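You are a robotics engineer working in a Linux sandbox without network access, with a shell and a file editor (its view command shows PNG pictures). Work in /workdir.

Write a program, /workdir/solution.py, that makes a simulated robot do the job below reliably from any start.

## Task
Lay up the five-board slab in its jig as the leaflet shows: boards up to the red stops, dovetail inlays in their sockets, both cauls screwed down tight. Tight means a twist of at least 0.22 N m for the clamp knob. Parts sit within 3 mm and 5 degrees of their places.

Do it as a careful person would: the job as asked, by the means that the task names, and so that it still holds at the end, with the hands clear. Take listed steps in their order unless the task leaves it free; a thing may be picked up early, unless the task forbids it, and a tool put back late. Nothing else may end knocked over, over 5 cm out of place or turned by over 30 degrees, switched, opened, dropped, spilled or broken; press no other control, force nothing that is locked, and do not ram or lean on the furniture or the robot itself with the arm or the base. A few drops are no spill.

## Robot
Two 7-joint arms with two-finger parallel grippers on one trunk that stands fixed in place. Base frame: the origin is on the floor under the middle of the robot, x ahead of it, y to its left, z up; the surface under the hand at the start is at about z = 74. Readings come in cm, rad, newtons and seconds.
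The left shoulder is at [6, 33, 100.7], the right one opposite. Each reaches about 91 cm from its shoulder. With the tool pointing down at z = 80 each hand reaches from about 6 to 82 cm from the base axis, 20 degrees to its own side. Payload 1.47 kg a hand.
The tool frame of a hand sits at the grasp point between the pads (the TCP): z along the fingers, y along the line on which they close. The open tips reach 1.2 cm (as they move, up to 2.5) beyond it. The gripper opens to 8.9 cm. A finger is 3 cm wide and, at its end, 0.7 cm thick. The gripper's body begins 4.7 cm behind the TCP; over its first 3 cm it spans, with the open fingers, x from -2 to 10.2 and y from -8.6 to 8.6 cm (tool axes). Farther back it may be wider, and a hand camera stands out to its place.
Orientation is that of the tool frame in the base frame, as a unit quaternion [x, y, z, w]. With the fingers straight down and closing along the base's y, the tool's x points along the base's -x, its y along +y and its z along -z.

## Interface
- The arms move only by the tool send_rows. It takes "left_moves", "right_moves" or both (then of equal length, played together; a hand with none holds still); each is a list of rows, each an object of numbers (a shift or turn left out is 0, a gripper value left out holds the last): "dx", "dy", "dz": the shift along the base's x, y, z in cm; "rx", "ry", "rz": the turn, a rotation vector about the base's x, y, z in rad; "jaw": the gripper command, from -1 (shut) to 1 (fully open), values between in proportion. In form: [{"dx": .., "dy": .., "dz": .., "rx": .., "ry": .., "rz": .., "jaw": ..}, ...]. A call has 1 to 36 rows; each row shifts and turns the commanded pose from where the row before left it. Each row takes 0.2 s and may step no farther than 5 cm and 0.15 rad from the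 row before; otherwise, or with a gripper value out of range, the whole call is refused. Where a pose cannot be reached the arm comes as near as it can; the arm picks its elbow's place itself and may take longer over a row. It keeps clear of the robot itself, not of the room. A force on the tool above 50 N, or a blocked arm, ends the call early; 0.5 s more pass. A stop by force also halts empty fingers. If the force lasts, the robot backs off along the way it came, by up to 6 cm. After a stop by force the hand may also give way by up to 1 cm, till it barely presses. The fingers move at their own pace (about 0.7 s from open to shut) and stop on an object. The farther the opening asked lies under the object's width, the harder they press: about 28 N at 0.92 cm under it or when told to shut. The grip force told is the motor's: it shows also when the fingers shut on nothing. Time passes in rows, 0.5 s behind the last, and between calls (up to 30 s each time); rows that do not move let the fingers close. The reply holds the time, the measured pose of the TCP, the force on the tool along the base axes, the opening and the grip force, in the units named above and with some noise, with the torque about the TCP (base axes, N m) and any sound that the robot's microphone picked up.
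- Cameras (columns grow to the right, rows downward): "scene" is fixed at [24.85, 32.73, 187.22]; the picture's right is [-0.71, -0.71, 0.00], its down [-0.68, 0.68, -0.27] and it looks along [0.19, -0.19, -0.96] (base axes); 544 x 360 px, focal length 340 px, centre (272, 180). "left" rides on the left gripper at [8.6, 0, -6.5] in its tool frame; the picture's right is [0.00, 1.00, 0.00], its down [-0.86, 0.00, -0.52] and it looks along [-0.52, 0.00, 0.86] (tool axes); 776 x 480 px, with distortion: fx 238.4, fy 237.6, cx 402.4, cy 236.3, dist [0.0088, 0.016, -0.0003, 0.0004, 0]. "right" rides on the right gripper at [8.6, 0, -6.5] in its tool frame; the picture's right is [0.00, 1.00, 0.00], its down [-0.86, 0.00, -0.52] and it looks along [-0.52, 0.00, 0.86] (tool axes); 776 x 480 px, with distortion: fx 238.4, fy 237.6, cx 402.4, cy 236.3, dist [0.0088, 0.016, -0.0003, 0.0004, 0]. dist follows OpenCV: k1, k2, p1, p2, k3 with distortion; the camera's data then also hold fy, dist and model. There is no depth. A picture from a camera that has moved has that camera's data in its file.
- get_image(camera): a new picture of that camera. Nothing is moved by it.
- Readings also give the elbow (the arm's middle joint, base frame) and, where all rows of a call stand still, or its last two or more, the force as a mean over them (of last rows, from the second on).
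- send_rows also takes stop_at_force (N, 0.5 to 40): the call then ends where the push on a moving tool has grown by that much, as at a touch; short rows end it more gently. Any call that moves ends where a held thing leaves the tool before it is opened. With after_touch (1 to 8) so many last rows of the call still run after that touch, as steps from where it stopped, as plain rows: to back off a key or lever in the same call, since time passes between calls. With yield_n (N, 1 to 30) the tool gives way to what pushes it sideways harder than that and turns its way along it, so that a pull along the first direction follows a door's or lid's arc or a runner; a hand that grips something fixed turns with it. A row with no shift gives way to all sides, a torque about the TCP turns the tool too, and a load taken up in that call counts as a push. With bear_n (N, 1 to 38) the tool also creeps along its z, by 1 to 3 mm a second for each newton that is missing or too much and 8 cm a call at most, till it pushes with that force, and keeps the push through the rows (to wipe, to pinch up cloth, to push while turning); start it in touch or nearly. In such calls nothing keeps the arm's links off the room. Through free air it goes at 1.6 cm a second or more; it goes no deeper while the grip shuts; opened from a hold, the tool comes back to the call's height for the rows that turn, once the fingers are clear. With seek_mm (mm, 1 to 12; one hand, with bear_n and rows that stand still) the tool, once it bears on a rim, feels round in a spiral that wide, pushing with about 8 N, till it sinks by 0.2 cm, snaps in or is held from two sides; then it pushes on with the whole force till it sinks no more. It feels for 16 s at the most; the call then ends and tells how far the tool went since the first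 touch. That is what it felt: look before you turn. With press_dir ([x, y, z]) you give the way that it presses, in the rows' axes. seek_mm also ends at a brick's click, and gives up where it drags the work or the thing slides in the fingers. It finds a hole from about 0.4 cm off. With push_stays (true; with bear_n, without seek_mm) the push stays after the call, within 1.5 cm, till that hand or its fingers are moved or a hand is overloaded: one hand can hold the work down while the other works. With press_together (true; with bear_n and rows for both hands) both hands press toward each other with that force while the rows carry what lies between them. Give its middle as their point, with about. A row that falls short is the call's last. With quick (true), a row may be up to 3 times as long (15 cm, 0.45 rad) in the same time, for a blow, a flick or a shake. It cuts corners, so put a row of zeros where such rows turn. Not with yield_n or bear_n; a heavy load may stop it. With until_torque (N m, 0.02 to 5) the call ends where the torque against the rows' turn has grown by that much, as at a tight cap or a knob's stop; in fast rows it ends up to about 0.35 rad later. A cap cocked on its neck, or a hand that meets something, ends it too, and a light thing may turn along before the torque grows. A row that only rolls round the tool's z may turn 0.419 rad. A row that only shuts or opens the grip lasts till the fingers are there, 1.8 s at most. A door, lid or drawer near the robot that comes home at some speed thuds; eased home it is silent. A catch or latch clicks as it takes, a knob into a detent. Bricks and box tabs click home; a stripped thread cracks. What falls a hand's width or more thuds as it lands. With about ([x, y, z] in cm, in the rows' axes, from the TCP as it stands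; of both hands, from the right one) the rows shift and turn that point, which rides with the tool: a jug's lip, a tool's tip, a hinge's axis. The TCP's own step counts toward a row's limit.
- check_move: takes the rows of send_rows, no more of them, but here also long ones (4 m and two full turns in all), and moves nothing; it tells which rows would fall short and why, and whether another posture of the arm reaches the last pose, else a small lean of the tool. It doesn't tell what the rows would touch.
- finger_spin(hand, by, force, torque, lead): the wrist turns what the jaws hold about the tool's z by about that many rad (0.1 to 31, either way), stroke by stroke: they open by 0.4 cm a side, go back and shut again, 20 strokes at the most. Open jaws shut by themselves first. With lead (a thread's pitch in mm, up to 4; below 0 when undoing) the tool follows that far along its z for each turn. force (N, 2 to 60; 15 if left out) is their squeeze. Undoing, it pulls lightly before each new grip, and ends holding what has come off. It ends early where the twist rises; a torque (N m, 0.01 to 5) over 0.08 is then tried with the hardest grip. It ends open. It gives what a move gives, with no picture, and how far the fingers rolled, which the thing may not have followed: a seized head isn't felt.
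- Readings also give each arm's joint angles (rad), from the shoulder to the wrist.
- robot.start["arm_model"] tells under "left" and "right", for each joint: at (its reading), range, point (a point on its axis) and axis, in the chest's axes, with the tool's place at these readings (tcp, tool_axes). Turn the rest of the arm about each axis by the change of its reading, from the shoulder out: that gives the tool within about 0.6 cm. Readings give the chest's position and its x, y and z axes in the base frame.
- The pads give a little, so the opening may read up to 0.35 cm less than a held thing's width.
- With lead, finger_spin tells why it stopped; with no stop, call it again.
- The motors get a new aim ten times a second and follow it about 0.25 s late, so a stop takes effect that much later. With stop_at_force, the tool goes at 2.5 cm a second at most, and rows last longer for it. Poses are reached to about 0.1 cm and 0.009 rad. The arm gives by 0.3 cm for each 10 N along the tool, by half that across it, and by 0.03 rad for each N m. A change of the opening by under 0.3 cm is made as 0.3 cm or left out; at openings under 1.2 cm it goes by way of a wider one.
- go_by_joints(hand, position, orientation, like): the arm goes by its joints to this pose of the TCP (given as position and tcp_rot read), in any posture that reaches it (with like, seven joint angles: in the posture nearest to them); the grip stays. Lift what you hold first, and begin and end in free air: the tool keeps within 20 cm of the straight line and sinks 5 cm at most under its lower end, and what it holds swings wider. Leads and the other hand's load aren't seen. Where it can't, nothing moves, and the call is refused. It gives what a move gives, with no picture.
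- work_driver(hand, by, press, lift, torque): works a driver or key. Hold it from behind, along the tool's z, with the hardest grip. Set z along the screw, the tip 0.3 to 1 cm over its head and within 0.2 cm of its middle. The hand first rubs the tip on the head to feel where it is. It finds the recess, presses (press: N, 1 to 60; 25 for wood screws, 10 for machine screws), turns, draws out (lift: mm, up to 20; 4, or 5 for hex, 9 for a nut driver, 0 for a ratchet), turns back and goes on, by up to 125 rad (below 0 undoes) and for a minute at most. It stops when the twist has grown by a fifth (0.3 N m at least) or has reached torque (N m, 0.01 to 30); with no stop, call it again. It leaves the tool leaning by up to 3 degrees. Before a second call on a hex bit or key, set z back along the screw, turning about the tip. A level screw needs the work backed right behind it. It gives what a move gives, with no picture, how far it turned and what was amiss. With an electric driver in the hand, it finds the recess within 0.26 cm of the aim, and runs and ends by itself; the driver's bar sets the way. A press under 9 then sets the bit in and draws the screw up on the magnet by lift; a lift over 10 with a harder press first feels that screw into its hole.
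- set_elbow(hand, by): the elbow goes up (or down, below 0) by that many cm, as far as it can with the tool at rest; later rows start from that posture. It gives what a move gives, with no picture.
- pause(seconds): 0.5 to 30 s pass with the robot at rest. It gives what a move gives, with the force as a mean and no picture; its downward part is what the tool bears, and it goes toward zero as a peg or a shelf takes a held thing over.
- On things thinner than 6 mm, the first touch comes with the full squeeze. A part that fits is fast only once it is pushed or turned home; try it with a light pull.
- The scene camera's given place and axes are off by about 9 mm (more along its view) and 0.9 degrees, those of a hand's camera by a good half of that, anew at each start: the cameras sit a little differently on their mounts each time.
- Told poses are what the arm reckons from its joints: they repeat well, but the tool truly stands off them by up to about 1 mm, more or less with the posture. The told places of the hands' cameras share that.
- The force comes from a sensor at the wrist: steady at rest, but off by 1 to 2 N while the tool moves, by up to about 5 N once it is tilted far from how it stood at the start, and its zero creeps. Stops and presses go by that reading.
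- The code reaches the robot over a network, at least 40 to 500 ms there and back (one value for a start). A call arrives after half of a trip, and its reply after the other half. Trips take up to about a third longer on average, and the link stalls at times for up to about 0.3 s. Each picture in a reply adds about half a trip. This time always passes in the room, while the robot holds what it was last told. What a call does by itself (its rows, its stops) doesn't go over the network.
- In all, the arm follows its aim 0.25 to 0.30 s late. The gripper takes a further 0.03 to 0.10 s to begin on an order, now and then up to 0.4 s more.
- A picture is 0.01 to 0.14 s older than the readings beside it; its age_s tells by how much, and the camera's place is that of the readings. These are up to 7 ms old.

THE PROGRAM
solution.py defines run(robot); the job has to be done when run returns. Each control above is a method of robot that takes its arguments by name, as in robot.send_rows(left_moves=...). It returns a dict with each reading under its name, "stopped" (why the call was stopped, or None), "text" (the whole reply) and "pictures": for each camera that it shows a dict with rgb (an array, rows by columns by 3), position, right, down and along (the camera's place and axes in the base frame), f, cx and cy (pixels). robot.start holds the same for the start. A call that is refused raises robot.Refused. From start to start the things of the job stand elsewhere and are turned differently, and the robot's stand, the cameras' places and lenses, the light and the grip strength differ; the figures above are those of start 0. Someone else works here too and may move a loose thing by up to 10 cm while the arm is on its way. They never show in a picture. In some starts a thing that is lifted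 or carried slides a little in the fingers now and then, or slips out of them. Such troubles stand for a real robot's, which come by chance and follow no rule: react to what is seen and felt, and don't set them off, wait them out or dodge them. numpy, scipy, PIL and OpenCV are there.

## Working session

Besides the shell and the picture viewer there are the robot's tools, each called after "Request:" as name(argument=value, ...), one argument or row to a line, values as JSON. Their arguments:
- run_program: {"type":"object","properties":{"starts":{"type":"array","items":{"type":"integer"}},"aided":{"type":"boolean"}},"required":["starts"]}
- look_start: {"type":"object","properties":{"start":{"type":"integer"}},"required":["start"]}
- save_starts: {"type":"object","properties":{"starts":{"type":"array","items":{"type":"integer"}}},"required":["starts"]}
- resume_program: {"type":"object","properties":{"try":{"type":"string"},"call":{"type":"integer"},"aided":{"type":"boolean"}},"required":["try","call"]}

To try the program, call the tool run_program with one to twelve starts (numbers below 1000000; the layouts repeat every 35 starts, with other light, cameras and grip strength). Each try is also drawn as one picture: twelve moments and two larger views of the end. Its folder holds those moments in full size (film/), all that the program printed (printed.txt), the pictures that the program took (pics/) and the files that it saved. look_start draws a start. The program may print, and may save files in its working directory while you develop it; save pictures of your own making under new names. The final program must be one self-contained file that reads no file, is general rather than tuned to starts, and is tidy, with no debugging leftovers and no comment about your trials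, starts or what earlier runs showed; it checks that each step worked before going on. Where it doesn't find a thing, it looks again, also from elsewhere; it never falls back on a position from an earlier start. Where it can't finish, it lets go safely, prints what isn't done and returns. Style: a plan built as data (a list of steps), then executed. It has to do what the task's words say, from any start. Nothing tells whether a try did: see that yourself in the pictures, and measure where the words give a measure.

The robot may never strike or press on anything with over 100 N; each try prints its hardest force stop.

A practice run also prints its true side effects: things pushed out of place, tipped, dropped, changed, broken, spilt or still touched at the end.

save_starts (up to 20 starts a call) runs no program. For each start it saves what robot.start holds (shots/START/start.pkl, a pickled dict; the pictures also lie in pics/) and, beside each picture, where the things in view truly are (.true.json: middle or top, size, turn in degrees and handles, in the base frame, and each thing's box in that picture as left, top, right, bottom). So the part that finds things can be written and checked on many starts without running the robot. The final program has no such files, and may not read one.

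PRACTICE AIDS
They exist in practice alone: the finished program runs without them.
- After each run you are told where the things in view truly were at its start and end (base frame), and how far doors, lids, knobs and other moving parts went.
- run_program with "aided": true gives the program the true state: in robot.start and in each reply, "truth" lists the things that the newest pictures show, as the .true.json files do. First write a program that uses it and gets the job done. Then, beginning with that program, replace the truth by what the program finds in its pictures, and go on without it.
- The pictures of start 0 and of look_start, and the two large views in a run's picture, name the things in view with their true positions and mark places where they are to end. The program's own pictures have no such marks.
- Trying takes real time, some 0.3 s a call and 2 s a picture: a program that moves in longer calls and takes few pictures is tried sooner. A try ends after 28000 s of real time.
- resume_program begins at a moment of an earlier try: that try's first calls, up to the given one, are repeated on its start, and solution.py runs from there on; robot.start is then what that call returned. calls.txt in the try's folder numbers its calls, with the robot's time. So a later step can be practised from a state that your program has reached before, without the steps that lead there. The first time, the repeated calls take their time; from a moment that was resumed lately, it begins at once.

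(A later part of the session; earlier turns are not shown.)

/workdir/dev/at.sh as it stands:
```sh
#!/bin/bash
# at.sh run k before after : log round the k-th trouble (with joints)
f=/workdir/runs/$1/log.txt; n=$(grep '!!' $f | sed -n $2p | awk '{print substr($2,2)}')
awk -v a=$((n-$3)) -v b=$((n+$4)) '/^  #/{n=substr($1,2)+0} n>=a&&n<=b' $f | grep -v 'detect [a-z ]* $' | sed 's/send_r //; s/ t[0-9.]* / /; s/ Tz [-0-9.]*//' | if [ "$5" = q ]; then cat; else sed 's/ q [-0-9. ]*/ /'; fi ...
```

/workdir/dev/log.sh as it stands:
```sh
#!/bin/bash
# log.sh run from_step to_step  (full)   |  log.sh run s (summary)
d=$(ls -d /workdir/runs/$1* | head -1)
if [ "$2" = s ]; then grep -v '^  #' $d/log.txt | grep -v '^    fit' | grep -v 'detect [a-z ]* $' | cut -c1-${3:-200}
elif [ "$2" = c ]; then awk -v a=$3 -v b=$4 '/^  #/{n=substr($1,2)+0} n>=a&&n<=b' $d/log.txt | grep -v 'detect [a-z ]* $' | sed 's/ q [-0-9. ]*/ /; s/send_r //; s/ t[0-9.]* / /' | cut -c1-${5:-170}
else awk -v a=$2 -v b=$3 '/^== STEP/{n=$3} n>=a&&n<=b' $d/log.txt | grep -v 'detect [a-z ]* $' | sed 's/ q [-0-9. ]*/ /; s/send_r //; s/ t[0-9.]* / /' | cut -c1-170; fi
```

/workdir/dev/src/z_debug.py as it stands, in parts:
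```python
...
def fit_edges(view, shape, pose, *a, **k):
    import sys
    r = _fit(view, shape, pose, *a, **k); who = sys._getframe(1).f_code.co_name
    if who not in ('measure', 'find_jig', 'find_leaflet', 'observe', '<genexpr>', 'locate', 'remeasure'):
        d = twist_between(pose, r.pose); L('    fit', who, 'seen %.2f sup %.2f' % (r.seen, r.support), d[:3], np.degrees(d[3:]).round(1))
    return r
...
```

Request:
run_program(
  starts=[8,26,3,27,32,24],
  aided=true,
)

```text
start 8: the program ran to its end; ended at 1144 s after 637 calls; force stops 0; side effects: none; picture: runs/019_start8/film.png
truly, at the start (base frame, cm): grey slab board middle [40.9, 49.1, 75.0], turned -86.0 degrees; dovetail inlay middle [43.2, -39.3, 75.2], turned -165.0 degrees; dovetail inlay middle [56.7, -38.0, 75.2], turned -91.0 degrees; pink slab board middle [66.8, 52.5, 75.0], turned -68.0 degrees; dovetail inlay middle [73.0, -13.2, 75.2], turned 24.0 degrees; dovetail inlay middle [21.2, -24.8, 75.2], turned -14.0 degrees; cream slab board middle [24.9, 42.8, 75.0], turned -95.0 degrees; dovetail inlay middle [34.2, -27.1, 75.2], turned -33.0 degrees; red slab board middle [48.7, 46.6, 75.0], turned 93.0 degrees; dovetail inlay middle [55.9, -17.9, 75.2], turned -75.0 degrees; dovetail inlay middle [54.1, -31.5, 75.2], turned 129.0 degrees; brown slab board middle [32.7, 48.3, 75.0], turned -88.0 degrees; clamping caul middle [45.1, -3.3, 75.0], turned 96.0 degrees; clamping caul middle [41.2, -10.9, 75.0], turned -84.0 degrees; clamp knob middle [64.2, -16.3, 75.0], turned -101.0 degrees; clamp knob middle [47.8, -24.8, 75.0], turned -15.0 degrees
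truly, at the end (base frame, cm): grey slab board middle [32.8, 15.0, 78.0], turned -90.0 degrees; dovetail inlay middle [48.2, 19.4, 79.2], turned -90.0 degrees; dovetail inlay middle [43.8, 13.6, 79.2], turned -90.0 degrees; pink slab board middle [37.2, 15.0, 78.0], turned -90.0 degrees; dovetail inlay middle [35.0, 21.0, 79.2], turned 90.0 degrees; dovetail inlay middle [35.0, 12.0, 79.2], turned 90.0 degrees; cream slab board middle [41.6, 15.0, 78.0], turned -90.0 degrees; dovetail inlay middle [39.4, 17.0, 79.2], turned 90.0 degrees; red slab board middle [46.0, 15.0, 78.0], turned -90.0 degrees; dovetail inlay middle [48.2, 9.8, 79.2], turned -90.0 degrees; dovetail inlay middle [39.4, 8.8, 79.2], turned -90.0 degrees; brown slab board middle [50.4, 15.0, 78.0], turned -90.0 degrees; clamping caul middle [40.6, 4.4, 80.0], turned -90.0 degrees; clamping caul middle [40.6, 25.5, 80.0], turned -90.0 degrees; clamp knob middle [64.2, -16.3, 75.0], turned -101.0 degrees; clamp knob middle [54.5, 25.5, 82.1], turned 157.0 degrees
Not done: run down the near left knob; tighten the left knob

start 26: the program ran to its end; ended at 1878 s after 1067 calls; force stops 0; side effects: none; picture: runs/019_start26/film.png
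truly, at the start (base frame, cm): grey slab board middle [40.8, 26.5, 75.0], turned -89.0 degrees; dovetail inlay middle [65.4, -56.3, 75.2], turned -118.0 degrees; dovetail inlay middle [53.8, -41.8, 75.2], turned -100.0 degrees; pink slab board middle [60.5, 16.8, 75.0], turned -96.0 degrees; dovetail inlay middle [66.9, -36.0, 75.2], turned -136.0 degrees; dovetail inlay middle [40.0, -40.7, 75.2], turned -12.0 degrees; cream slab board middle [23.7, 25.2, 75.0], turned -90.0 degrees; dovetail inlay middle [50.6, -49.2, 75.2], turned -158.0 degrees; red slab board middle [52.4, 29.2, 75.0], turned 90.0 degrees; dovetail inlay middle [60.9, -13.3, 75.2], turned 144.0 degrees; dovetail inlay middle [33.4, -41.9, 75.2], turned 51.0 degrees; brown slab board middle [33.6, 28.6, 75.0], turned -94.0 degrees; clamping caul middle [39.0, -22.6, 75.0], turned -96.0 degrees; clamping caul middle [40.2, -29.5, 75.0], turned -93.0 degrees; clamp knob middle [47.0, -35.1, 75.0], turned 179.0 degrees; clamp knob middle [35.6, -50.4, 75.0], turned 115.0 degrees
truly, at the end (base frame, cm): grey slab board middle [32.8, -5.0, 78.0], turned -90.0 degrees; dovetail inlay middle [43.8, -6.4, 79.2], turned -90.0 degrees; dovetail inlay middle [39.4, -3.0, 79.2], turned -90.0 degrees; pink slab board middle [37.2, -5.0, 78.0], turned -90.0 degrees; dovetail inlay middle [35.0, 1.0, 79.2], turned 90.0 degrees; dovetail inlay middle [39.4, -11.1, 79.2], turned 90.0 degrees; cream slab board middle [41.6, -5.0, 78.0], turned -90.0 degrees; dovetail inlay middle [48.2, -0.5, 79.2], turned -90.0 degrees; red slab board middle [46.0, -5.0, 78.0], turned -90.0 degrees; dovetail inlay middle [35.0, -8.0, 79.2], turned -90.0 degrees; dovetail inlay middle [48.1, -10.1, 79.2], turned 90.0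 degrees; brown slab board middle [50.4, -5.0, 78.0], turned -90.0 degrees; clamping caul middle [40.6, -15.5, 80.0], turned -90.0 degrees; clamping caul middle [40.5, 5.5, 80.0], turned 90.0 degrees; clamp knob middle [26.5, 5.5, 82.0], turned 177.0 degrees; clamp knob middle [54.5, 5.5, 82.0], turned 101.0 degrees
Not done: run down the near right knob; tighten the right kn

start 3: the program ran to its end; ended at 1932 s after 1116 calls; force stops 0; side effects: none; picture: runs/019_start3/film.png
truly, at the start (base frame, cm): grey slab board middle [59.6, 33.5, 75.0], turned -90.0 degrees; dovetail inlay middle [55.6, -37.0, 75.2], turned -11.0 degrees; dovetail inlay middle [75.3, -35.4, 75.2], turned 175.0 degrees; pink slab board middle [86.8, 41.9, 75.0], turned -34.0 degrees; dovetail inlay middle [47.8, -26.9, 75.2], turned -52.0 degrees; dovetail inlay middle [51.0, -43.6, 75.2], turned -155.0 degrees; cream slab board middle [46.6, 34.8, 75.0], turned -91.0 degrees; dovetail inlay middle [88.4, -36.8, 75.2], turned -153.0 degrees; red slab board middle [68.0, 33.4, 75.0], turned 81.0 degrees; dovetail inlay middle [43.7, -10.1, 75.2], turned 50.0 degrees; dovetail inlay middle [80.8, 5.5, 75.2], turned -97.0 degrees; brown slab board middle [53.4, 36.5, 75.0], turned -91.0 degrees; clamping caul middle [63.4, -14.5, 75.0], turned 85.0 degrees; clamping caul middle [60.7, -20.9, 75.0], turned -92.0 degrees; clamp knob middle [41.7, -32.6, 75.0], turned -8.0 degrees; clamp knob middle [66.4, -27.7, 75.0], turned 114.0 degrees
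truly, at the end (base frame, cm): grey slab board middle [52.8, 5.0, 78.0], turned -90.0 degrees; dovetail inlay middle [63.8, 3.7, 79.2], turned 90.0 degrees; dovetail inlay middle [59.4, -1.1, 79.2], turned -89.0 degrees; pink slab board middle [57.2, 5.0, 78.0], turned -90.0 degrees; dovetail inlay middle [59.4, 7.1, 79.2], turned 90.0 degrees; dovetail inlay middle [68.2, -0.1, 79.2], turned -90.0 degrees; cream slab board middle [61.6, 5.0, 78.0], turned -90.0 degrees; dovetail inlay middle [55.0, 2.0, 79.2], turned -90.0 degrees; red slab board middle [66.0, 5.0, 78.0], turned -90.0 degrees; dovetail inlay middle [68.2, 9.4, 79.2], turned 90.0 degrees; dovetail inlay middle [55.0, 11.1, 79.2], turned -90.0 degrees; brown slab board middle [70.4, 5.0, 78.0], turned -90.0 degrees; clamping caul middle [60.6, -5.5, 80.0], turned 90.0 degrees; clamping caul middle [60.5, 15.5, 80.0], turned 90.0 degrees; clamp knob middle [74.5, 15.5, 82.0], turned 10.0 degrees; clamp knob middle [46.5, 15.5, 82.0], turned 135.0 degrees
The slab is laid up and clamped.

start 27: the program ran to its end; ended at 3742 s after 2138 calls; force stops 0; side effects: none; picture: runs/019_start27/film.png
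truly, at the start (base frame, cm): grey slab board middle [60.7, 45.4, 75.0], turned -85.0 degrees; dovetail inlay middle [49.1, -33.1, 75.2], turned 127.0 degrees; dovetail inlay middle [42.2, 15.5, 75.2], turned -84.0 degrees; pink slab board middle [76.4, 47.9, 75.0], turned -95.0 degrees; dovetail inlay middle [72.5, -19.6, 75.2], turned 37.0 degrees; dovetail inlay middle [89.0, -18.2, 75.2], turned -57.0 degrees; cream slab board middle [44.5, 43.9, 75.0], turned -79.0 degrees; dovetail inlay middle [60.4, -29.3, 75.2], turned 3.0 degrees; red slab board middle [69.0, 44.1, 75.0], turned 91.0 degrees; dovetail inlay middle [80.9, -5.8, 75.2], turned -170.0 degrees; dovetail inlay middle [54.2, -14.3, 75.2], turned 60.0 degrees; brown slab board middle [53.2, 47.3, 75.0], turned -91.0 degrees; clamping caul middle [60.8, -2.5, 75.0], turned -88.0 degrees; clamping caul middle [76.3, -12.0, 75.0], turned -91.0 degrees; clamp knob middle [60.3, -19.0, 75.0], turned -23.0 degrees; clamp knob middle [68.9, -27.5, 75.0], turned -19.0 degrees
truly, at the end (base frame, cm): grey slab board middle [52.8, 15.0, 78.0], turned -90.0 degrees; dovetail inlay middle [49.1, -33.1, 75.2], turned 127.0 degrees; dovetail inlay middle [63.8, 13.6, 79.2], turned -90.0 degrees; pink slab board middle [57.2, 15.0, 78.0], turned -90.0 degrees; dovetail inlay middle [59.4, 17.0, 79.2], turned 91.0 degrees; dovetail inlay middle [66.0, 4.6, 80.0], turned 123.0 degrees; cream slab board middle [61.6, 15.0, 78.0], turned -90.0 degrees; dovetail inlay middle [59.4, 8.9, 79.2], turned 90.0 degrees; red slab board middle [66.0, 15.0, 78.0], turned -90.0 degrees; dovetail inlay middle [68.1, 9.9, 79.2], turned -90.0 degrees; dovetail inlay middle [68.2, 19.4, 79.2], turned 91.0 degrees; brown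 slab board middle [70.4, 15.0, 78.0], turned -90.0 degrees; clamping caul middle [60.8, -2.5, 75.0], turned -88.0 degrees; clamping caul middle [76.3, -12.0, 75.0], turned -91.0 degrees; clamp knob middle [60.3, -19.0, 75.0], turned -23.0 degrees; clamp knob middle [68.9, -27.5, 75.0], turned -19.0 degrees
solution.py:1864: UserWarning: Gimbal lock detected. Setting third angle to zero since it is not possible to uniquely determine all angles.
  r = f(*a, **k); L(' >', name, fmt(r, *a, **k)); return r
Not done: set inlay 1 between pink and grey; set inlay 2 bet

start 32: the program ran to its end; ended at 1975 s after 1179 calls; force stops 0; side effects: none; picture: runs/019_start32/film.png
truly, at the start (base frame, cm): grey slab board middle [53.3, 31.7, 75.0], turned -80.0 degrees; dovetail inlay middle [33.1, -35.3, 75.2], turned 16.0 degrees; dovetail inlay middle [68.5, -44.4, 75.2], turned -106.0 degrees; pink slab board middle [74.9, 41.1, 75.0], turned -33.0 degrees; dovetail inlay middle [61.9, -52.5, 75.2], turned 120.0 degrees; dovetail inlay middle [52.2, -34.8, 75.2], turned -165.0 degrees; cream slab board middle [34.2, 31.7, 75.0], turned -90.0 degrees; dovetail inlay middle [64.0, -36.9, 75.2], turned -35.0 degrees; red slab board middle [68.6, 3.2, 75.0], turned -89.0 degrees; dovetail inlay middle [48.7, -49.3, 75.2], turned -85.0 degrees; dovetail inlay middle [67.8, -23.1, 75.2], turned 160.0 degrees; brown slab board middle [43.9, 28.5, 75.0], turned -85.0 degrees; clamping caul middle [48.8, -18.1, 75.0], turned -90.0 degrees; clamping caul middle [47.0, -27.2, 75.0], turned -98.0 degrees; clamp knob middle [45.3, -35.3, 75.0], turned -175.0 degrees; clamp knob middle [46.0, -42.9, 75.0], turned 49.0 degrees
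truly, at the end (base frame, cm): grey slab board middle [42.8, 0.0, 78.0], turned -90.0 degrees; dovetail inlay middle [45.0, -2.9, 79.2], turned 90.0 degrees; dovetail inlay middle [58.2, 4.5, 79.2], turned -90.0 degrees; pink slab board middle [47.2, 0.0, 78.0], turned -90.0 degrees; dovetail inlay middle [45.0, 6.1, 79.2], turned -90.0 degrees; dovetail inlay middle [58.2, -5.1, 79.2], turned -90.0 degrees; cream slab board middle [51.6, 0.0, 78.0], turned -90.0 degrees; dovetail inlay middle [49.4, -6.1, 79.2], turned 90.0 degrees; red slab board middle [56.0, 0.0, 78.0], turned -90.0 degrees; dovetail inlay middle [53.8, -1.3, 79.2], turned -90.0 degrees; dovetail inlay middle [49.4, 2.0, 79.2], turned -90.0 degrees; brown slab board middle [60.4, 0.0, 78.0], turned -90.0 degrees; clamping caul middle [50.5, -10.5, 80.0], turned -90.0 degrees; clamping caul middle [50.6, 10.5, 80.0], turned -90.0 degrees; clamp knob middle [64.5, 10.5, 82.0], turned -175.0 degrees; clamp knob middle [64.5, -10.5, 82.0], turned 41.0 degrees
The slab is laid up and clamped.

start 24: the program ran to its end; ended at 2545 s after 1235 calls; force stops 0; side effects: none; picture: runs/019_start24/film.png
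truly, at the start (base frame, cm): grey slab board middle [59.9, 25.4, 75.0], turned -88.0 degrees; dovetail inlay middle [86.4, -36.1, 75.2], turned 42.0 degrees; dovetail inlay middle [66.6, -61.1, 75.2], turned 44.0 degrees; pink slab board middle [78.8, 17.9, 75.0], turned 103.0 degrees; dovetail inlay middle [54.1, -44.8, 75.2], turned 142.0 degrees; dovetail inlay middle [46.1, -32.9, 75.2], turned -46.0 degrees; cream slab board middle [44.5, 28.6, 75.0], turned -93.0 degrees; dovetail inlay middle [65.5, -37.4, 75.2], turned -121.0 degrees; red slab board middle [68.2, 26.5, 75.0], turned 91.0 degrees; dovetail inlay middle [79.5, -1.7, 75.2], turned -122.0 degrees; dovetail inlay middle [71.6, -51.0, 75.2], turned -35.0 degrees; brown slab board middle [52.4, 36.0, 75.0], turned -87.0 degrees; clamping caul middle [58.1, -24.1, 75.0], turned -91.0 degrees; clamping caul middle [70.6, -29.9, 75.0], turned -91.0 degrees; clamp knob middle [50.4, -57.4, 75.0], turned -74.0 degrees; clamp knob middle [69.5, -44.4, 75.0], turned 27.0 degrees
truly, at the end (base frame, cm): grey slab board middle [52.8, -5.0, 78.0], turned -90.0 degrees; dovetail inlay middle [55.0, -7.9, 79.2], turned 90.0 degrees; dovetail inlay middle [68.1, -10.1, 79.2], turned 90.0 degrees; pink slab board middle [57.2, -5.0, 78.0], turned -90.0 degrees; dovetail inlay middle [59.4, -11.2, 79.2], turned 90.0 degrees; dovetail inlay middle [63.8, -6.4, 79.2], turned -90.0 degrees; cream slab board middle [61.6, -5.0, 78.0], turned -90.0 degrees; dovetail inlay middle [68.1, -0.5, 79.2], turned -90.0 degrees; red slab board middle [66.0, -5.0, 78.0], turned -90.0 degrees; dovetail inlay middle [55.0, 1.0, 79.2], turned -90.0 degrees; dovetail inlay middle [59.4, -3.0, 79.2], turned 90.0 degrees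; brown slab board middle [70.4, -5.0, 78.0], turned -90.0 degrees; clamping caul middle [60.6, 5.5, 80.0], turned -90.0 degrees; clamping caul middle [60.6, -15.5, 80.0], turned -90.0 degrees; clamp knob middle [74.5, -15.5, 82.0], turned -44.0 degrees; clamp knob middle [74.5, 5.5, 82.0], turned 28.0 degrees
The slab is laid up and clamped.
```

```bash
cd /workdir; for s in 8 26 3 27 32 24; do echo "== $s"; grep -E '!!' runs/019_start$s/log.txt | cut -c1-130 | awk '{k=$0; sub(/#[0-9]+/,"",k); if(k!=p) print; else printf "."; p=k}'; done
```

```text
== 8
!! #607 run down the near left knob: the knob cannot be reached for turning
.........!! #637 Not done: run down the near left knob; tighten the left knobs; run down the far right knob; run down the near right knob; 
== 26
!! #424 set inlay 1 between pink and grey: the inlay is not clear in the fingers
!! #682 run down the near left knob: CHAOS
!! #932 run down the near right knob: CHAOS
!! #1002 run down the near right knob: the knob is caught on something
!! #1010 run down the near right knob: no clear way for the right hand
.......!! #1067 Not done: run down the near right knob; tighten the right knobs; clear the hands
== 3
!! #1116 The slab is laid up and clamped.
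== 27
!! #62 lay the brown board: the brown board is no longer where it was
!! #454 set inlay 1 between pink and grey: CHAOS
!! #657 set inlay 1 between pink and grey: the inlay could not be brought into a good grip
........!! #2138 Not done: set inlay 1 between pink and grey; set inlay 2 between pink and grey; push the slab up to the stops; fit the le
== 32
!! #62 lay the brown board: the brown board is no longer where it was
!! #224 lay the grey board: the grey board slipped out of the fingers
!! #504 set inlay 2 between pink and grey: CHAOS
!! #1179 The slab is laid up and clamped.
== 24
!! #140 lay the pink board: the pink board is no longer where it was
!! #350 set inlay 2 between cream and pink: CHAOS
!! #519 fit the left caul: CHAOS
!! #589 fit the left caul: the caul is no longer where it was
!! #1235 The slab is laid up and clamped.
```

```bash
cd /workdir; dev/log.sh 019_start27 c 450 530 200 | grep -v '^    fit re-obs' | head -120
```

```text
  #450 PIC left
    fit re-pick inlay seen 1.00 sup 0.75 col 0.91 [ 0.08 -0.09]
  #451 l 12 stop_at=5 (66.10 4.52 82.65|0.7 -0.1 -0.3) F [0.0, -0.4, 0.4] Tz 0.02 w 5.6 
  #452 l 1 (66.10 4.50 82.69|0.8 -0.2 0.1) F [0.16, -0.61, 0.38] Tz 0.02 w 3.59 
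  #453 l 11 stop_at=12 (66.09 4.56 87.18|0.7 -0.2 0.1) F [0.2, -0.6, -0.1] Tz 0.01 w 3.59 
 > pick left inlay (66.07 4.58 79.00|90.7 -0.0 -0.0) grip (0.00 0.00 3.60|-90.0 0.0 0.0) exact True load (-0.05 -0.00 3.69|-90.0 0.0 0.2)
CHAOS
  #454 l 6 (62.43 8.06 87.12|30.5 -0.4 0.0) F [0.2, -0.3, 0.7] Tz 0.02 w 4.41 
!! #454 set inlay 1 between pink and grey: CHAOS
 > lose inlay (62.41 8.05 83.43|120.5 -0.0 -0.1) by recover TRUE [('dovet', [63.7, 13.7, 79.2], -90.0, 0), ('dovet', [59.4, 17.0, 79.2], 91.0, 0), ('dovet', [68.7, 4.7, 80.0], 165.0, 90), ('dovet', [5
  #455 l 1 (62.42 7.99 87.18|30.5 -0.4 0.0) F [0.2, -0.62, 0.5] Tz 0.01 w 5.6 
  #456 l 12 stop_at=15 (62.37 8.02 91.70|30.5 -0.4 0.0) F [-0.1, -0.5, 0.0] Tz 0.0 w 5.6 
  #457 l 2 (62.37 8.03 91.66|30.5 -0.4 0.0) F [-0.09, -0.59, 0.06] Tz 0.01 w 5.6 
  #458 r 1 (39.93 -58.01 101.97|89.8 0.2 0.1) F [-0.01, -0.11, -0.85] Tz 0.01 w 4.45 
  #459 r 2 (39.93 -58.01 101.97|89.8 0.2 0.1) F [-0.05, -0.11, -0.82] Tz 0.01 w 4.45 
  #460 l 13 (61.51 9.13 90.06|-50.1 0.2 0.2) F [0.5, -1.0, 0.2] Tz 0.01 w 5.6 
  #461 l 1 (61.59 9.13 90.12|-50.1 0.1 0.2) F [0.32, -0.92, 0.49] Tz 0.01 w 8.87 
  #462 l 1 (61.59 9.13 90.13|-50.1 0.1 0.2) F [0.32, -0.93, 0.49] Tz 0.01 w 8.87 
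  #463 PIC left
  #464 l 9 (61.07 8.01 90.05|0.0 0.2 0.0) F [0.0, -0.5, 0.6] Tz 0.01 w 8.87 
  #465 l 1 (61.07 8.03 90.08|-0.1 0.2 -0.0) F [0.03, -0.49, 0.52] Tz 0.01 w 8.87 
  #466 PIC left
  #467 l 9 (61.54 6.98 90.11|50.1 0.3 0.1) F [0.2, -0.8, 0.6] Tz 0.01 w 8.87 
  #468 l 1 (61.54 7.02 90.12|49.9 0.3 0.1) F [0.25, -0.82, 0.52] Tz 0.01 w 8.87 
  #469 PIC left
    fit fit_near seen 0.96 sup 0.21 [-0.02  0.49 -0.25] [-0.8 -2.2  1.6]
    fit fit_near seen 1.00 sup 0.23 [-0.29  0.55  0.45] [-0.1 -1.9  2.9]
    fit fit_near seen 1.00 sup 0.37 [-0.06  0.14  0.16] [-2.6  0.9  2.3]
    fit fit_near seen 0.83 sup 0.39 [-0.13  0.53 -0.43] [ 0.7 -0.9  2.6]
    fit fit_near seen 0.85 sup 0.24 [-0.02  0.41 -0.62] [-2.  -0.2 -1.2]
    fit fit_near seen 0.98 sup 0.20 [-0.27  0.39 -0.16] [-0.1  0.1  1.3]
    fit fit_near seen 1.00 sup 0.26 [-0.12  0.41 -0.76] [ 0.5 -0.6 -1.4]
    fit fit_near seen 1.00 sup 0.30 [-0.11  0.28  0.18] [ 0.9 -0.4  3.2]
    fit fit_near seen 0.92 sup 0.19 [-0.23  0.49 -0.45] [-0.1 -0.3 -0.9]
    fit fit_near seen 0.78 sup 0.21 [-0.26 -0.55 -0.63] [-1.1 -0.1  0.7]
    fit fit_near seen 0.91 sup 0.23 [ 0.03  0.28 -0.61] [-0.2 -0.5  1.7]
    fit fit_near seen 1.00 sup 0.25 [-0.12  0.56  0.21] [ 0.2 -1.7  3. ]
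    fit fit_near seen 1.00 sup 0.25 [-0.09  0.52  0.29] [-1.  -0.6  1.5]
    fit fit_near seen 1.00 sup 0.23 [-0.22  0.42 -0.06] [ 1.1 -0.8  3.2]
    fit fit_near seen 0.88 sup 0.31 [ 0.1  -0.32 -0.28] [1.6 1.6 1.3]
    fit fit_near seen 1.00 sup 0.32 [-0.04  0.39  0.27] [-0.2 -0.6  2.6]
    fit fit_near seen 1.00 sup 0.22 [0.24 0.42 0.32] [0.3 0.1 0.2]
    fit fit_near seen 1.00 sup 0.24 [-0.23  0.52  0.33] [-1.4  0.1  0.7]
    fit fit_near seen 0.98 sup 0.38 [0.08 0.07 0.  ] [0.3 0.2 0.3]
    fit fit_near seen 0.83 sup 0.36 [ 0.03  0.39 -0.48] [-1.  -1.   0.8]
    fit fit_near seen 1.00 sup 0.21 [0.31 0.14 0.04] [-3.   0.5  0.5]
    fit fit_near seen 0.95 sup 0.21 [-0.48 -0.03 -0.31] [-0.3 -2.9  0.4]
    fit fit_near seen 1.00 sup 0.37 [ 0.1  0.1 -0.1] [-3.4  4.1  1. ]
    fit fit_near seen 1.00 sup 0.61 [-0.03  0.06 -0.39] [ 0.2 -0.7  3.4]
    fit fit_near seen 1.00 sup 0.31 [-0.19 -0.52  0.35] [0.  0.8 3.1]
    fit fit_near seen 1.00 sup 0.18 [-0.32 -0.4   0.69] [ 0.1 -0.8  2.1]
    fit fit_near seen 0.98 sup 0.35 [-0.04 -0.08 -0.53] [-1.6  0.1  2.1]
    fit fit_near seen 0.89 sup 0.35 [-0.01 -0.23 -0.28] [ 1.9 -2.   3.9]
    fit fit_near seen 0.80 sup 0.26 [-0.05  0.36 -0.56] [-2.1 -0.3 -1.1]
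    fit fit_near seen 0.80 sup 0.20 [-0.15  0.42 -0.4 ] [-2.  -1.5 -0.4]
    fit fit_near seen 1.00 sup 0.32 [ 0.02 -0.07  0.02] [-0.8 -0.1 -0.7]
    fit fit_near seen 0.85 sup 0.35 [ 0.03  0.4  -0.37] [ 4.2 -0.7 -1.1]
    fit fit_near seen 0.98 sup 0.20 [-0.31  0.21  0.12] [-0.2  0.4  0.5]
    fit fit_near seen 0.90 sup 0.25 [-0.37  0.01 -0.38] [-0.3 -3.1  1.2]
    fit fit_near seen 1.00 sup 0.36 [-0.06 -0.01 -0.04] [2.  0.5 1.4]
    fit fit_near seen 1.00 sup 0.62 [-0.03  0.1  -0.42] [ 0.2 -0.9  2.9]
    fit fit_near seen 1.00 sup 0.20 [-0.13 -0.07 -0.07] [ 1.5 -0.8  0. ]
    fit fit_near seen 1.00 sup 0.23 [-0.32  0.01 -0.37] [-0.4 -0.6  0.8]
    fit fit_near seen 1.00 sup 0.30 [ 0.25  0.07 -0.07] [-3.   1.2  0.3]
    fit fit_near seen 1.00 sup 0.49 [ 0.16  0.09 -0.52] [0.4 0.7 3. ]
    fit fit_near seen 1.00 sup 0.39 [ 0.   -0.04  0.03] [-1.6 -0.1 -0. ]
    fit fit_near seen 0.92 sup 0.42 [-0.01  0.65 -0.7 ] [ 0.3 -0.  -0.5]
    fit fit_near seen 1.00 sup 0.21 [-0.29  0.29  0.22] [-1.1  0.1 -0.3]
    fit fit_near seen 0.81 sup 0.25 [-0.12  0.46 -0.49] [-0.8 -0.8 -0.3]
    fit fit_near seen 1.00 sup 0.40 [ 0.   -0.04  0.05] [-1.3 -0.  -0.1]
    fit fit_near seen 0.75 sup 0.35 [ 0.17 -1.25 -1.21] [-0.4  0.2  0.9]
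    fit fit_near seen 1.00 sup 0.21 [-0.29  0.29  0.22] [-1.1  0.1 -0.3]
    fit fit_near seen 0.81 sup 0.25 [-0.12  0.46 -0.49] [-0.8 -0.8 -0.3]
    fit fit_near seen 1.00 sup 0.61 [-0.04  0.03  0.03] [-0.2 -1.5  2. ]
    fit fit_near seen 1.00 sup 0.62 [-0.04  0.03  0.03] [-0.1 -1.6  2. ]
    fit fit_near seen 0.85 sup 0.30 [-0.24 -0.05 -0.2 ] [-0.5 -1.6  0.9]
    fit fit_near seen 0.85 sup 0.30 [-0.25 -0.05 -0.2 ] [-0.5 -1.3  0.9]
    fit fit_near seen 1.00 sup 0.57 [-0.06 -0.06 -0.03] [-0.3 -0.7  1.9]
    fit fit_near seen 1.00 sup 0.56 [-0.06 -0.06 -0.03] [-0.3 -0.7  1.9]
    fit fit_near seen 0.85 sup 0.30 [-0.24 -0.05 -0.2 ] [-0.5 -1.6  0.9]
    fit fit_near seen 0.85 sup 0.30 [-0.25 -0.05 -0.2 ] [-0.5 -1.3  0.9]
    fit fit_near seen 1.00 sup 0.61 [0. 0. 0.] [ 0.  -0.2  0.1]
    fit fit_near seen 1.00 sup 0.61 [0. 0. 0.] [ 0.  -0.3  0.1]
    fit fit_near seen 0.87 sup 0.33 [-0.17 -0.01 -0.2 ] [ 0.  -0.6  0.5]
    fit fit_near seen 0.87 sup 0.33 [-0.16 -0.01 -0.2 ] [-0.  -0.5  0.5]
    fit fit_near seen 1.00 sup 0.57 [-0.02 -0.01 -0.  ] [-0.2  0.6  0. ]
    fit fit_near seen 1.00 sup 0.57 [-0.02 -0.01 -0.  ] [-0.2  0.6  0. ]
    fit fit_near seen 0.87 sup 0.33 [-0.17 -0.01 -0.2 ] [ 0.  -0.6  0.5]
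    fit fit_near seen 0.87 sup 0.33 [-0.16 -0.01 -0.2 ] [-0.  -0.5  0.5]
    fit fit_near seen 1.00 sup 0.61 [0. 0. 0.] [ 0.  -0.   0.1]
    fit fit_near seen 1.00 sup 0.61 [0. 0. 0.] [ 0.  -0.1  0.1]
    fit fit_near seen 0.87 sup 0.34 [-0.17 -0.01 -0.2 ] [-0.  -0.3  0.5]
    fit fit_near seen 0.87 sup 0.33 [-0.17 -0.02 -0.2 ] [-0.  -0.3  0.4]
    fit fit_near seen 1.00 sup 0.57 [-0.02 -0.01  0.  ] [-0.2  0.8 -0. ]
    fit fit_near seen 1.00 sup 0.57 [-0.02 -0.01  0.  ] [-0.2  0.8 -0. ]
    fit fit_near seen 0.87 sup 0.34 [-0.17 -0.01 -0.2 ] [-0.  -0.3  0.5]
    fit fit_near seen 0.87 sup 0.33 [-0.17 -0.02 -0.2 ] [-0.  -0.3  0.4]
    fit fit_near seen 1.00 sup 0.61 [0. 0. 0.] [ 0.  -0.   0.1]
    fit fit_near seen 1.00 sup 0.61 [0. 0. 0.] [ 0.  -0.1  0.1]
    fit fit_near seen 0.87 sup 0.34 [-0.17 -0.01 -0.2 ] [-0.  -0.3  0.5]
    fit fit_near seen 0.87 sup 0.33 [-0.17 -0.02 -0.2 ] [-0.  -0.3  0.4]
    fit fit_near seen 1.00 sup 0.57 [-0.02 -0.01  0.  ] [-0.2  0.8 -0. ]
    fit fit_near seen 1.00 sup 0.57 [-0.02 -0.01  0.  ] [-0.2  0.8 -0. ]
    fit fit_near seen 0.87 sup 0.34 [-0.17 -0.01 -0.2 ] [-0.  -0.3  0.5]
    fit fit_near seen 0.87 sup 0.33 [-0.17 -0.02 -0.2 ] [-0.  -0.3  0.4]
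 > look_round inlay [62.41  8.05 76.56] 10 views 3 -> [68.8   4.7  80.03] (70.00 4.80 80.05|94.8 -0.1 -90.9) slant 91 sup 0.62 TRUE [('dovet', [63.7, 13.7, 79.2], -90.0, 0), ('dovet', [59.4, 17.0, 79.
  #470 l 19 (67.70 10.83 87.62|-80.2 0.0 0.0) F [0.4, -0.5, 0.5] Tz 0.01 w 8.87 
  #471 l 1 (67.68 10.83 87.61|-80.1 0.0 0.0) F [0.35, -0.52, 0.56] Tz 0.01 w 8.87 
  #472 PIC left
  #473 l 12 (62.62 4.71 87.66|-0.1 -0.0 -0.1) F [0.5, -0.6, 0.6] Tz 0.01 w 8.87 
  #474 l 1 (62.59 4.68 87.54|-0.1 -0.0 -0.1) F [0.62, -0.83, 0.54] Tz 0.02 w 8.87 
  #475 PIC left
  #476 l 12 (64.10 0.27 87.51|79.8 0.1 0.1) F [0.0, -0.7, 0.3] Tz 0.01 w 8.87 
  #477 l 1 (64.10 0.28 87.60|79.7 0.2 0.1) F [0.2, -0.79, 0.51] Tz 0.02 w 8.87 
  #478 PIC left
    fit fit_near seen 0.92 sup 0.25 [ 0.09  0.17 -0.26] [-3.6  1.4 -0.5]
    fit fit_near seen 0.90 sup 0.23 [ 0.26  0.14 -0.26] [-1.6  1.1  0.6]
    fit fit_near seen 1.00 sup 0.58 [-0.06  0.08 -0.43] [-2.8  3.1 -0.6]
    fit fit_near seen 1.00 sup 0.58 [-0.08  0.03 -0.35] [-3.1 -1.8 -0.3]
    fit fit_near seen 0.97 sup 0.18 [-0.34  0.15 -0.15] [-2.7 -1.4  1.3]
```

```bash
cd /workdir; sed -i "s/'locate', 'remeasure')/'locate', 'remeasure', 'fit_near')/" dev/src/z_debug.py; sed -i "s/| grep -v 'detect \[a-z \]\* \$'/| grep -v 'fit_near' | grep -v 'detect [a-z ]* \$'/" dev/log.sh dev/at.sh; dev/log.sh 019_start27 c 479 545 200 | grep -v 'fit ' | grep -E '>|stop_at=4|TRUE' | head -50; dev/log.sh 019_start27 c 479 497 200 | grep -v 'fit '
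```

```text
    TRUE load off (tool axes) [ 0.08  0.03 -0.07] tilt 90 yaw -83.0 dovetail inlay
 > pick left inlay (67.51 4.56 80.03|-85.6 -3.0 -91.8) grip (0.00 -1.87 0.92|-90.0 -80.0 -0.0) exact False load (-1.21 0.00 1.72|90.0 0.0 80.0)
  #490 l 16 stop_at=4 (65.74 4.53 81.80|0.2 -10.0 -0.1) F [0.6, -0.7, 0.8] Tz 0.03 w 3.59 {'stopped': "stopped in row 15 (left hand): touch"}
 > release inlay in jig (4.33 -10.52 5.83|-89.9 -0.1 -90.0)
 > relay inlay 0.7 left from (66.01 4.54 81.66|0.1 -0.0 0.0) to (66.01 4.54 81.66|0.1 -0.0 0.0)
 > pick left inlay (64.92 4.53 80.02|-89.3 -0.0 -90.0) grip (-0.00 -1.65 1.20|-90.0 -90.0 0.0) exact False load (-1.21 0.00 1.61|90.0 0.0 90.0)
  #505 l 16 stop_at=4 (66.01 4.53 81.64|0.0 0.1 0.1) F [0.6, -0.7, 1.1] Tz 0.03 w 3.59 {'stopped': "stopped in row 15 (left hand): touch"}
 > release inlay in jig (4.28 -10.51 5.97|-90.1 0.1 -90.1)
 > relay inlay 0.7 left from (66.01 4.54 81.66|0.1 -0.0 0.0) to (66.01 4.54 81.66|0.1 -0.0 0.0)
 > pick left inlay (64.77 4.53 80.01|-89.4 -0.0 -90.0) grip (-0.00 -1.65 1.20|-90.0 -90.0 0.0) exact False load (-1.16 0.00 1.57|90.0 0.0 90.1)
  #520 l 16 stop_at=4 (65.96 4.53 81.57|0.5 -0.0 0.2) F [0.5, -0.6, 1.0] Tz 0.02 w 3.59 {'stopped': "stopped in row 15 (left hand): touch"}
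 > release inlay in jig (4.29 -10.51 5.94|-89.7 0.2 -89.9)
 > relay inlay 0.7 left from (66.01 4.54 81.66|0.1 -0.0 0.0) to (66.01 4.54 81.66|0.1 -0.0 0.0)
 > pick left inlay (64.83 4.51 80.01|-88.2 -0.0 -90.0) grip (-0.00 -1.65 1.20|-90.0 -90.0 0.0) exact False load (-1.24 0.00 1.63|90.0 0.0 89.8)
  #535 l 16 stop_at=4 (66.11 4.57 81.63|0.2 -0.2 -0.3) F [0.1, -0.7, 0.8] Tz 0.03 w 3.59 {'stopped': "stopped in row 15 (left hand): touch"}
 > release inlay in jig (4.36 -10.49 5.93|-89.9 -0.3 -90.0)
 > relay inlay 0.7 left from (66.01 4.54 81.66|0.1 -0.0 0.0) to (66.01 4.54 81.66|0.1 -0.0 0.0)
  #479 l 12 (60.13 3.94 87.65|4.8 -0.3 -0.0) F [0.6, -0.7, 0.4] Tz 0.02 w 8.87 
  #480 l 1 (60.14 3.93 87.62|4.9 -0.3 -0.0) F [0.62, -0.74, 0.43] Tz 0.01 w 8.87 
  #481 PIC left
  #482 l 1 (60.14 3.92 87.63|4.9 -0.3 -0.0) F [0.64, -0.72, 0.41] Tz 0.02 w 4.45 
  #483 l 5 (68.54 4.93 86.41|4.6 -8.3 -2.9) F [0.4, -0.9, 0.6] Tz 0.04 w 4.45 
  #484 l 1 (68.50 4.95 86.38|4.7 -8.3 -2.9) F [0.19, -0.75, 0.24] Tz 0.03 w 4.45 
  #485 PIC left
  #486 l 13 stop_at=5 (68.47 4.75 81.91|4.7 -8.3 -2.9) F [0.4, -0.7, 0.6] Tz 0.03 w 4.45 
  #487 l 1 (68.46 4.75 81.90|4.6 -8.2 -2.7) F [0.66, -0.62, 0.69] Tz 0.02 w 3.59 
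  #488 l 11 stop_at=12 (68.48 4.80 86.43|4.7 -8.3 -2.9) F [0.5, -0.7, 0.3] Tz 0.02 w 3.59 
    TRUE load off (tool axes) [ 0.08  0.03 -0.07] tilt 90 yaw -83.0 dovetail inlay
 > pick left inlay (67.51 4.56 80.03|-85.6 -3.0 -91.8) grip (0.00 -1.87 0.92|-90.0 -80.0 -0.0) exact False load (-1.21 0.00 1.72|90.0 0.0 80.0)
  #489 l 6 (65.70 4.55 86.51|0.2 -10.0 -0.1) F [0.4, -0.6, 0.0] Tz 0.03 w 3.59 
  #490 l 16 stop_at=4 (65.74 4.53 81.80|0.2 -10.0 -0.1) F [0.6, -0.7, 0.8] Tz 0.03 w 3.59 {'stopped': "stopped in row 15 (left hand): touch"}
  #491 l 1 (65.74 4.54 81.79|0.2 -10.0 -0.1) F [0.51, -0.57, 0.36] Tz 0.03 w 4.92 
  #492 l 5 (65.70 4.54 86.40|0.2 -10.0 -0.1) F [0.5, -0.6, 0.5] Tz 0.03 w 4.92 
 > release inlay in jig (4.33 -10.52 5.83|-89.9 -0.1 -90.0)
 > relay inlay 0.7 left from (66.01 4.54 81.66|0.1 -0.0 0.0) to (66.01 4.54 81.66|0.1 -0.0 0.0)
  #493 l 5 (57.35 4.55 87.54|0.0 0.1 0.1) F [0.1, -0.4, 0.5] Tz 0.02 w 4.92 
  #494 l 1 (57.36 4.56 87.53|0.0 0.1 0.1) F [0.17, -0.51, 0.47] Tz 0.01 w 8.87 
  #495 l 1 (57.37 4.56 87.53|0.0 0.1 0.1) F [0.16, -0.53, 0.46] Tz 0.02 w 8.87 
  #496 PIC left
  #497 l 1 (57.36 4.56 87.53|0.0 0.1 0.1) F [0.17, -0.51, 0.47] Tz 0.01 w 4.88 
```

```bash
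cd /workdir; dev/log.sh 019_start26 c 930 1000 260 | grep -v 'fit ' | grep -E '>|stop_at=4|TRUE|!!' | head -50; dev/log.sh 019_start26 c 994 1020 200 | grep -v 'fit '; echo; dev/log.sh 019_start26 c 680 730 260 | grep -v 'fit ' | grep -E '>|stop_at=4|TRUE|!!'; dev/at.sh 019_start26 1 10 3
```

```text
 > pick right knob (45.58 -32.60 74.01|68.2 0.0 0.0) grip (0.00 0.00 2.97|0.0 0.0 0.0) exact True load (-0.03 -0.00 3.01|0.0 -0.3 0.0)
!! #932 run down the near right knob: CHAOS
 > lose knob (37.07 -27.71 84.02|77.9 0.2 0.1) by recover TRUE []
 > look_round knob [ 37.07 -27.71  76.53] 10 views 3 -> [ 25.51 -16.98  82.9 ] (24.82 -16.96 83.68|-50.7 -30.4 29.8) slant 138 sup 0.35 TRUE [('clamp', [46.4, -36.2, 75.7], -155.0, 90)]
 > look_round knob [ 25.51 -16.98  82.9 ] 4 views 3 -> None TRUE []
 > look_round knob [ 31.49 -22.03  76.53] 10 views 3 -> None TRUE []
 > look_round knob [ 31.51 -39.03  76.53] 10 views 3 -> None TRUE [('clamp', [46.4, -36.2, 75.7], -155.0, 90)]
 > look_round knob [ 48.49 -22.01  76.53] 10 views 3 -> [ 54.45 -15.5   82.09] (54.44 -15.50 81.04|-179.9 -0.1 -0.0) slant 0 sup 0.71 TRUE [('clamp', [46.4, -36.2, 75.7], -155.0, 90)]
 > look_round knob [ 54.45 -15.5   82.09] 4 views 3 -> [ 54.52 -15.47  82.1 ] (54.56 -15.44 81.06|44.6 -2.6 -0.5) slant 3 sup 0.71 TRUE []
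  #994 r 1 (54.50 -24.11 89.60|89.8 0.2 -0.0) F [-0.24, 0.29, -0.89] Tz -0.02 w 8.85 
  #995 PIC right
  #996 r 1 (54.50 -24.11 89.60|89.8 0.2 -0.0) F [-0.24, 0.27, -0.88] Tz -0.02 w 5.34 
  #997 r 5 (54.49 -15.53 88.42|89.8 0.2 -0.0) F [-0.2, 0.1, -0.8] Tz -0.01 w 5.34 
  #998 r 1 (54.47 -15.54 88.43|89.8 0.2 -0.0) F [-0.16, 0.12, -0.84] Tz -0.01 w 5.34 
  #999 PIC right
  #1000 r 12 stop_at=5 (54.42 -15.46 84.00|89.8 0.2 -0.0) F [-0.4, 0.3, -0.7] Tz -0.02 w 5.34 
  #1001 r 1 (54.47 -15.51 84.01|89.8 0.1 -0.1) F [-0.28, 0.18, -0.85] Tz -0.01 w 3.31 
  #1002 r 11 stop_at=12 (54.47 -15.51 84.01|89.8 0.1 -0.1) F [-0.3, 0.1, -0.9] Tz -0.01 w 3.31 {'stopped': "stopped in row 4 (right hand): touch"}
!! #1002 run down the near right knob: the knob is caught on something
  #1003 l 1 (40.02 58.01 101.98|-45.3 -0.1 -0.2) F [0.32, 0.25, -0.14] Tz 0.02 w 6.94 
  #1004 l 2 (40.02 58.01 101.98|-45.3 -0.1 -0.2) F [0.32, 0.24, -0.13] Tz 0.02 w 6.94 
  #1005 r 12 stop_at=15 (54.47 -15.51 84.01|89.8 0.2 -0.0) F [-0.8, 0.0, -0.9] Tz 0.01 w 3.31 {'stopped': "stopped in row 4 (right hand): touch"}
  #1006 r 11 stop_at=15 (54.47 -15.51 84.01|89.8 0.2 -0.0) F [-0.4, 0.2, -0.8] Tz -0.01 w 3.31 {'stopped': "stopped in row 4 (right hand): touch"}
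  #1007 r 11 stop_at=15 (54.47 -15.52 84.00|89.8 0.0 0.0) F [-0.4, 0.3, -0.8] Tz -0.02 w 3.31 {'stopped': "stopped in row 4 (right hand): touch"}
  #1008 r 12 stop_at=15 (54.47 -15.52 84.00|89.8 0.0 0.0) F [-0.3, 0.3, -0.8] Tz 0.0 w 3.31 {'stopped': "stopped in row 4 (right hand): touch"}
  #1009 r 2 (54.47 -15.52 84.00|89.8 0.0 0.0) F [-0.47, 0.24, -0.86] Tz -0.01 w 3.31 
  #1010 r 27 stop_at=6 (54.47 -15.52 84.00|89.8 0.0 0.0) F [-0.5, 0.2, -0.9] Tz -0.01 w 3.31 {'stopped': "stopped in row 3 (right hand): touch"}
!! #1010 run down the near right knob: no clear way for the right hand
  #1011 l 1 (40.02 58.01 101.98|-45.3 -0.1 -0.2) F [0.28, 0.33, 0.07] Tz 0.02 w 8.15 
  #1012 l 2 (40.02 58.01 101.98|-45.3 -0.1 -0.2) F [0.28, 0.33, 0.06] Tz 0.02 w 8.15 
  #1013 r 11 stop_at=15 (54.47 -15.52 84.00|89.8 0.0 0.0) F [-0.8, 0.0, -1.0] Tz 0.01 w 3.31 {'stopped': "stopped in row 4 (right hand): touch"}
  #1014 r 11 stop_at=15 (54.47 -15.52 84.00|89.8 0.0 0.0) F [-0.5, 0.1, -1.0] Tz 0.0 w 3.31 {'stopped': "stopped in row 4 (right hand): touch"}
  #1015 r 11 stop_at=15 (54.47 -15.52 84.00|89.8 0.0 0.0) F [-0.3, 0.2, -1.0] Tz -0.02 w 3.31 {'stopped': "stopped in row 4 (right hand): touch"}
  #1016 r 11 stop_at=15 (54.47 -15.52 84.00|89.8 0.0 0.0) F [-0.2, 0.1, -1.0] Tz -0.01 w 3.31 {'stopped': "stopped in row 4 (right hand): touch"}
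  #1017 r 2 (54.47 -15.52 84.00|89.8 0.0 0.0) F [-0.49, 0.07, -0.98] Tz -0.01 w 3.31 
  #1018 r 27 stop_at=6 (54.47 -15.52 84.00|89.8 0.0 0.0) F [-0.7, -0.2, -1.0] Tz -0.01 w 3.31 {'stopped': "stopped in row 3 (right hand): touch"}
!! #1018 run down the near right knob: no clear way for the right hand
  #1019 l 1 (40.02 58.01 101.98|-45.3 -0.1 -0.2) F [0.22, 0.19, -0.14] Tz 0.02 w 8.85 
  #1020 l 2 (40.02 58.01 101.98|-45.3 -0.1 -0.2) F [0.24, 0.2, -0.14] Tz 0.02 w 8.85 

 > pick right knob (46.98 -35.14 74.03|21.3 0.0 0.0) grip (0.00 0.00 2.97|0.0 0.0 0.0) exact True load (0.00 -0.00 2.97|0.0 -0.1 0.0)
!! #682 run down the near left knob: CHAOS
 > lose knob (40.97 -25.03 84.00|41.5 -0.2 -0.1) by recover TRUE [('clamp', [45.6, -32.6, 75.0], -179.0, 0)]
 > look_round knob [ 40.97 -25.03  76.53] 10 views 3 -> [ 45.54 -32.65  75.01] (45.56 -32.66 73.96|68.2 0.4 -1.1) slant 1 sup 0.79 TRUE [('clamp', [45.6, -32.6, 75.0], -179.0, 0)]
 > look_round knob [ 45.54 -32.65  75.01] 4 views 3 -> [ 45.49 -32.58  75.05] (45.46 -32.57 74.00|68.7 0.1 2.0) slant 2 sup 0.63 TRUE [('clamp', [45.6, -32.6, 75.0], -179.0, 0)]
 > pick right knob (35.62 -50.28 74.04|2.1 0.0 0.0) grip (0.00 0.00 2.97|-135.0 0.0 0.0) exact True load (0.09 -0.00 2.98|-135.0 -0.1 -0.1)
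 > inspect_load (0.09 -0.00 2.98|-135.0 -0.1 -0.1)
 > release knob in jig (-14.00 10.55 7.74|89.9 0.1 0.1)
  #414 PIC right
    fit re-observe inlay seen 1.00 sup 0.82 col 0.99 [ 0.12 -0.17]
    fit re-observe knob seen 0.37 sup 0.82 col 0.72 [ 0.04 -0.17]
  #415 r 1 (51.90 -11.04 82.72|-34.8 0.2 -0.1) F [-0.56, 0.51, -0.51] w 5.62 
  #416 r 13 (60.85 -13.39 82.14|-35.3 0.1 -0.0) F [-0.5, 0.5, -0.5] w 5.62 
  #417 r 1 (60.84 -13.39 82.15|-35.3 0.1 -0.0) F [-0.62, 0.54, -0.54] w 5.62 
  #418 PIC right
    fit re-pick inlay seen 1.00 sup 0.71 col 1.00 [ 0.09 -0.07]
  #419 r 13 stop_at=5 (60.82 -13.46 77.52|-35.7 0.2 -0.1) F [-0.7, 0.6, -0.4] w 5.62 
  #420 r 1 (60.83 -13.46 77.55|-35.7 0.1 -0.0) F [-0.62, 0.59, -0.44] w 3.59 
  #421 r 11 stop_at=12 (60.82 -13.38 82.13|-35.7 0.1 -0.0) F [-0.6, 0.5, -0.8] w 3.59 
 > pick right inlay (60.80 -13.37 74.02|54.2 -0.0 0.0) grip (0.00 0.00 3.60|-90.0 0.0 0.0) exact True load (-0.07 -0.00 3.53|-90.0 0.0 -0.1)
  #422 r 23 (34.83 -4.97 85.04|90.2 0.2 0.1) F [-0.6, 0.4, -0.8] w 3.59 
  #423 r 1 (34.86 -4.97 85.08|90.2 0.2 0.0) F [-0.58, 0.45, -0.63] w 3.59 
  #424 PIC right
    fit inspect_load seen 0.64 sup 0.24 [-0.08 -0.   -0.33] [-0.  0.  0.]
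!! #424 set inlay 1 between pink and grey: the inlay is not clear in the fingers
  #425 l 2 (39.95 57.98 101.98|0.0 0.2 0.1) F [0.21, -0.14, 0.19] w 8.89 
  #426 r 12 stop_at=15 (34.89 -4.94 89.56|90.2 0.2 0.0) F [-0.6, 0.6, -0.7] w 3.59 
  #427 r 2 (34.91 -4.93 89.58|90.2 0.2 0.0) F [-0.5, 0.54, -0.7] w 3.59 
```

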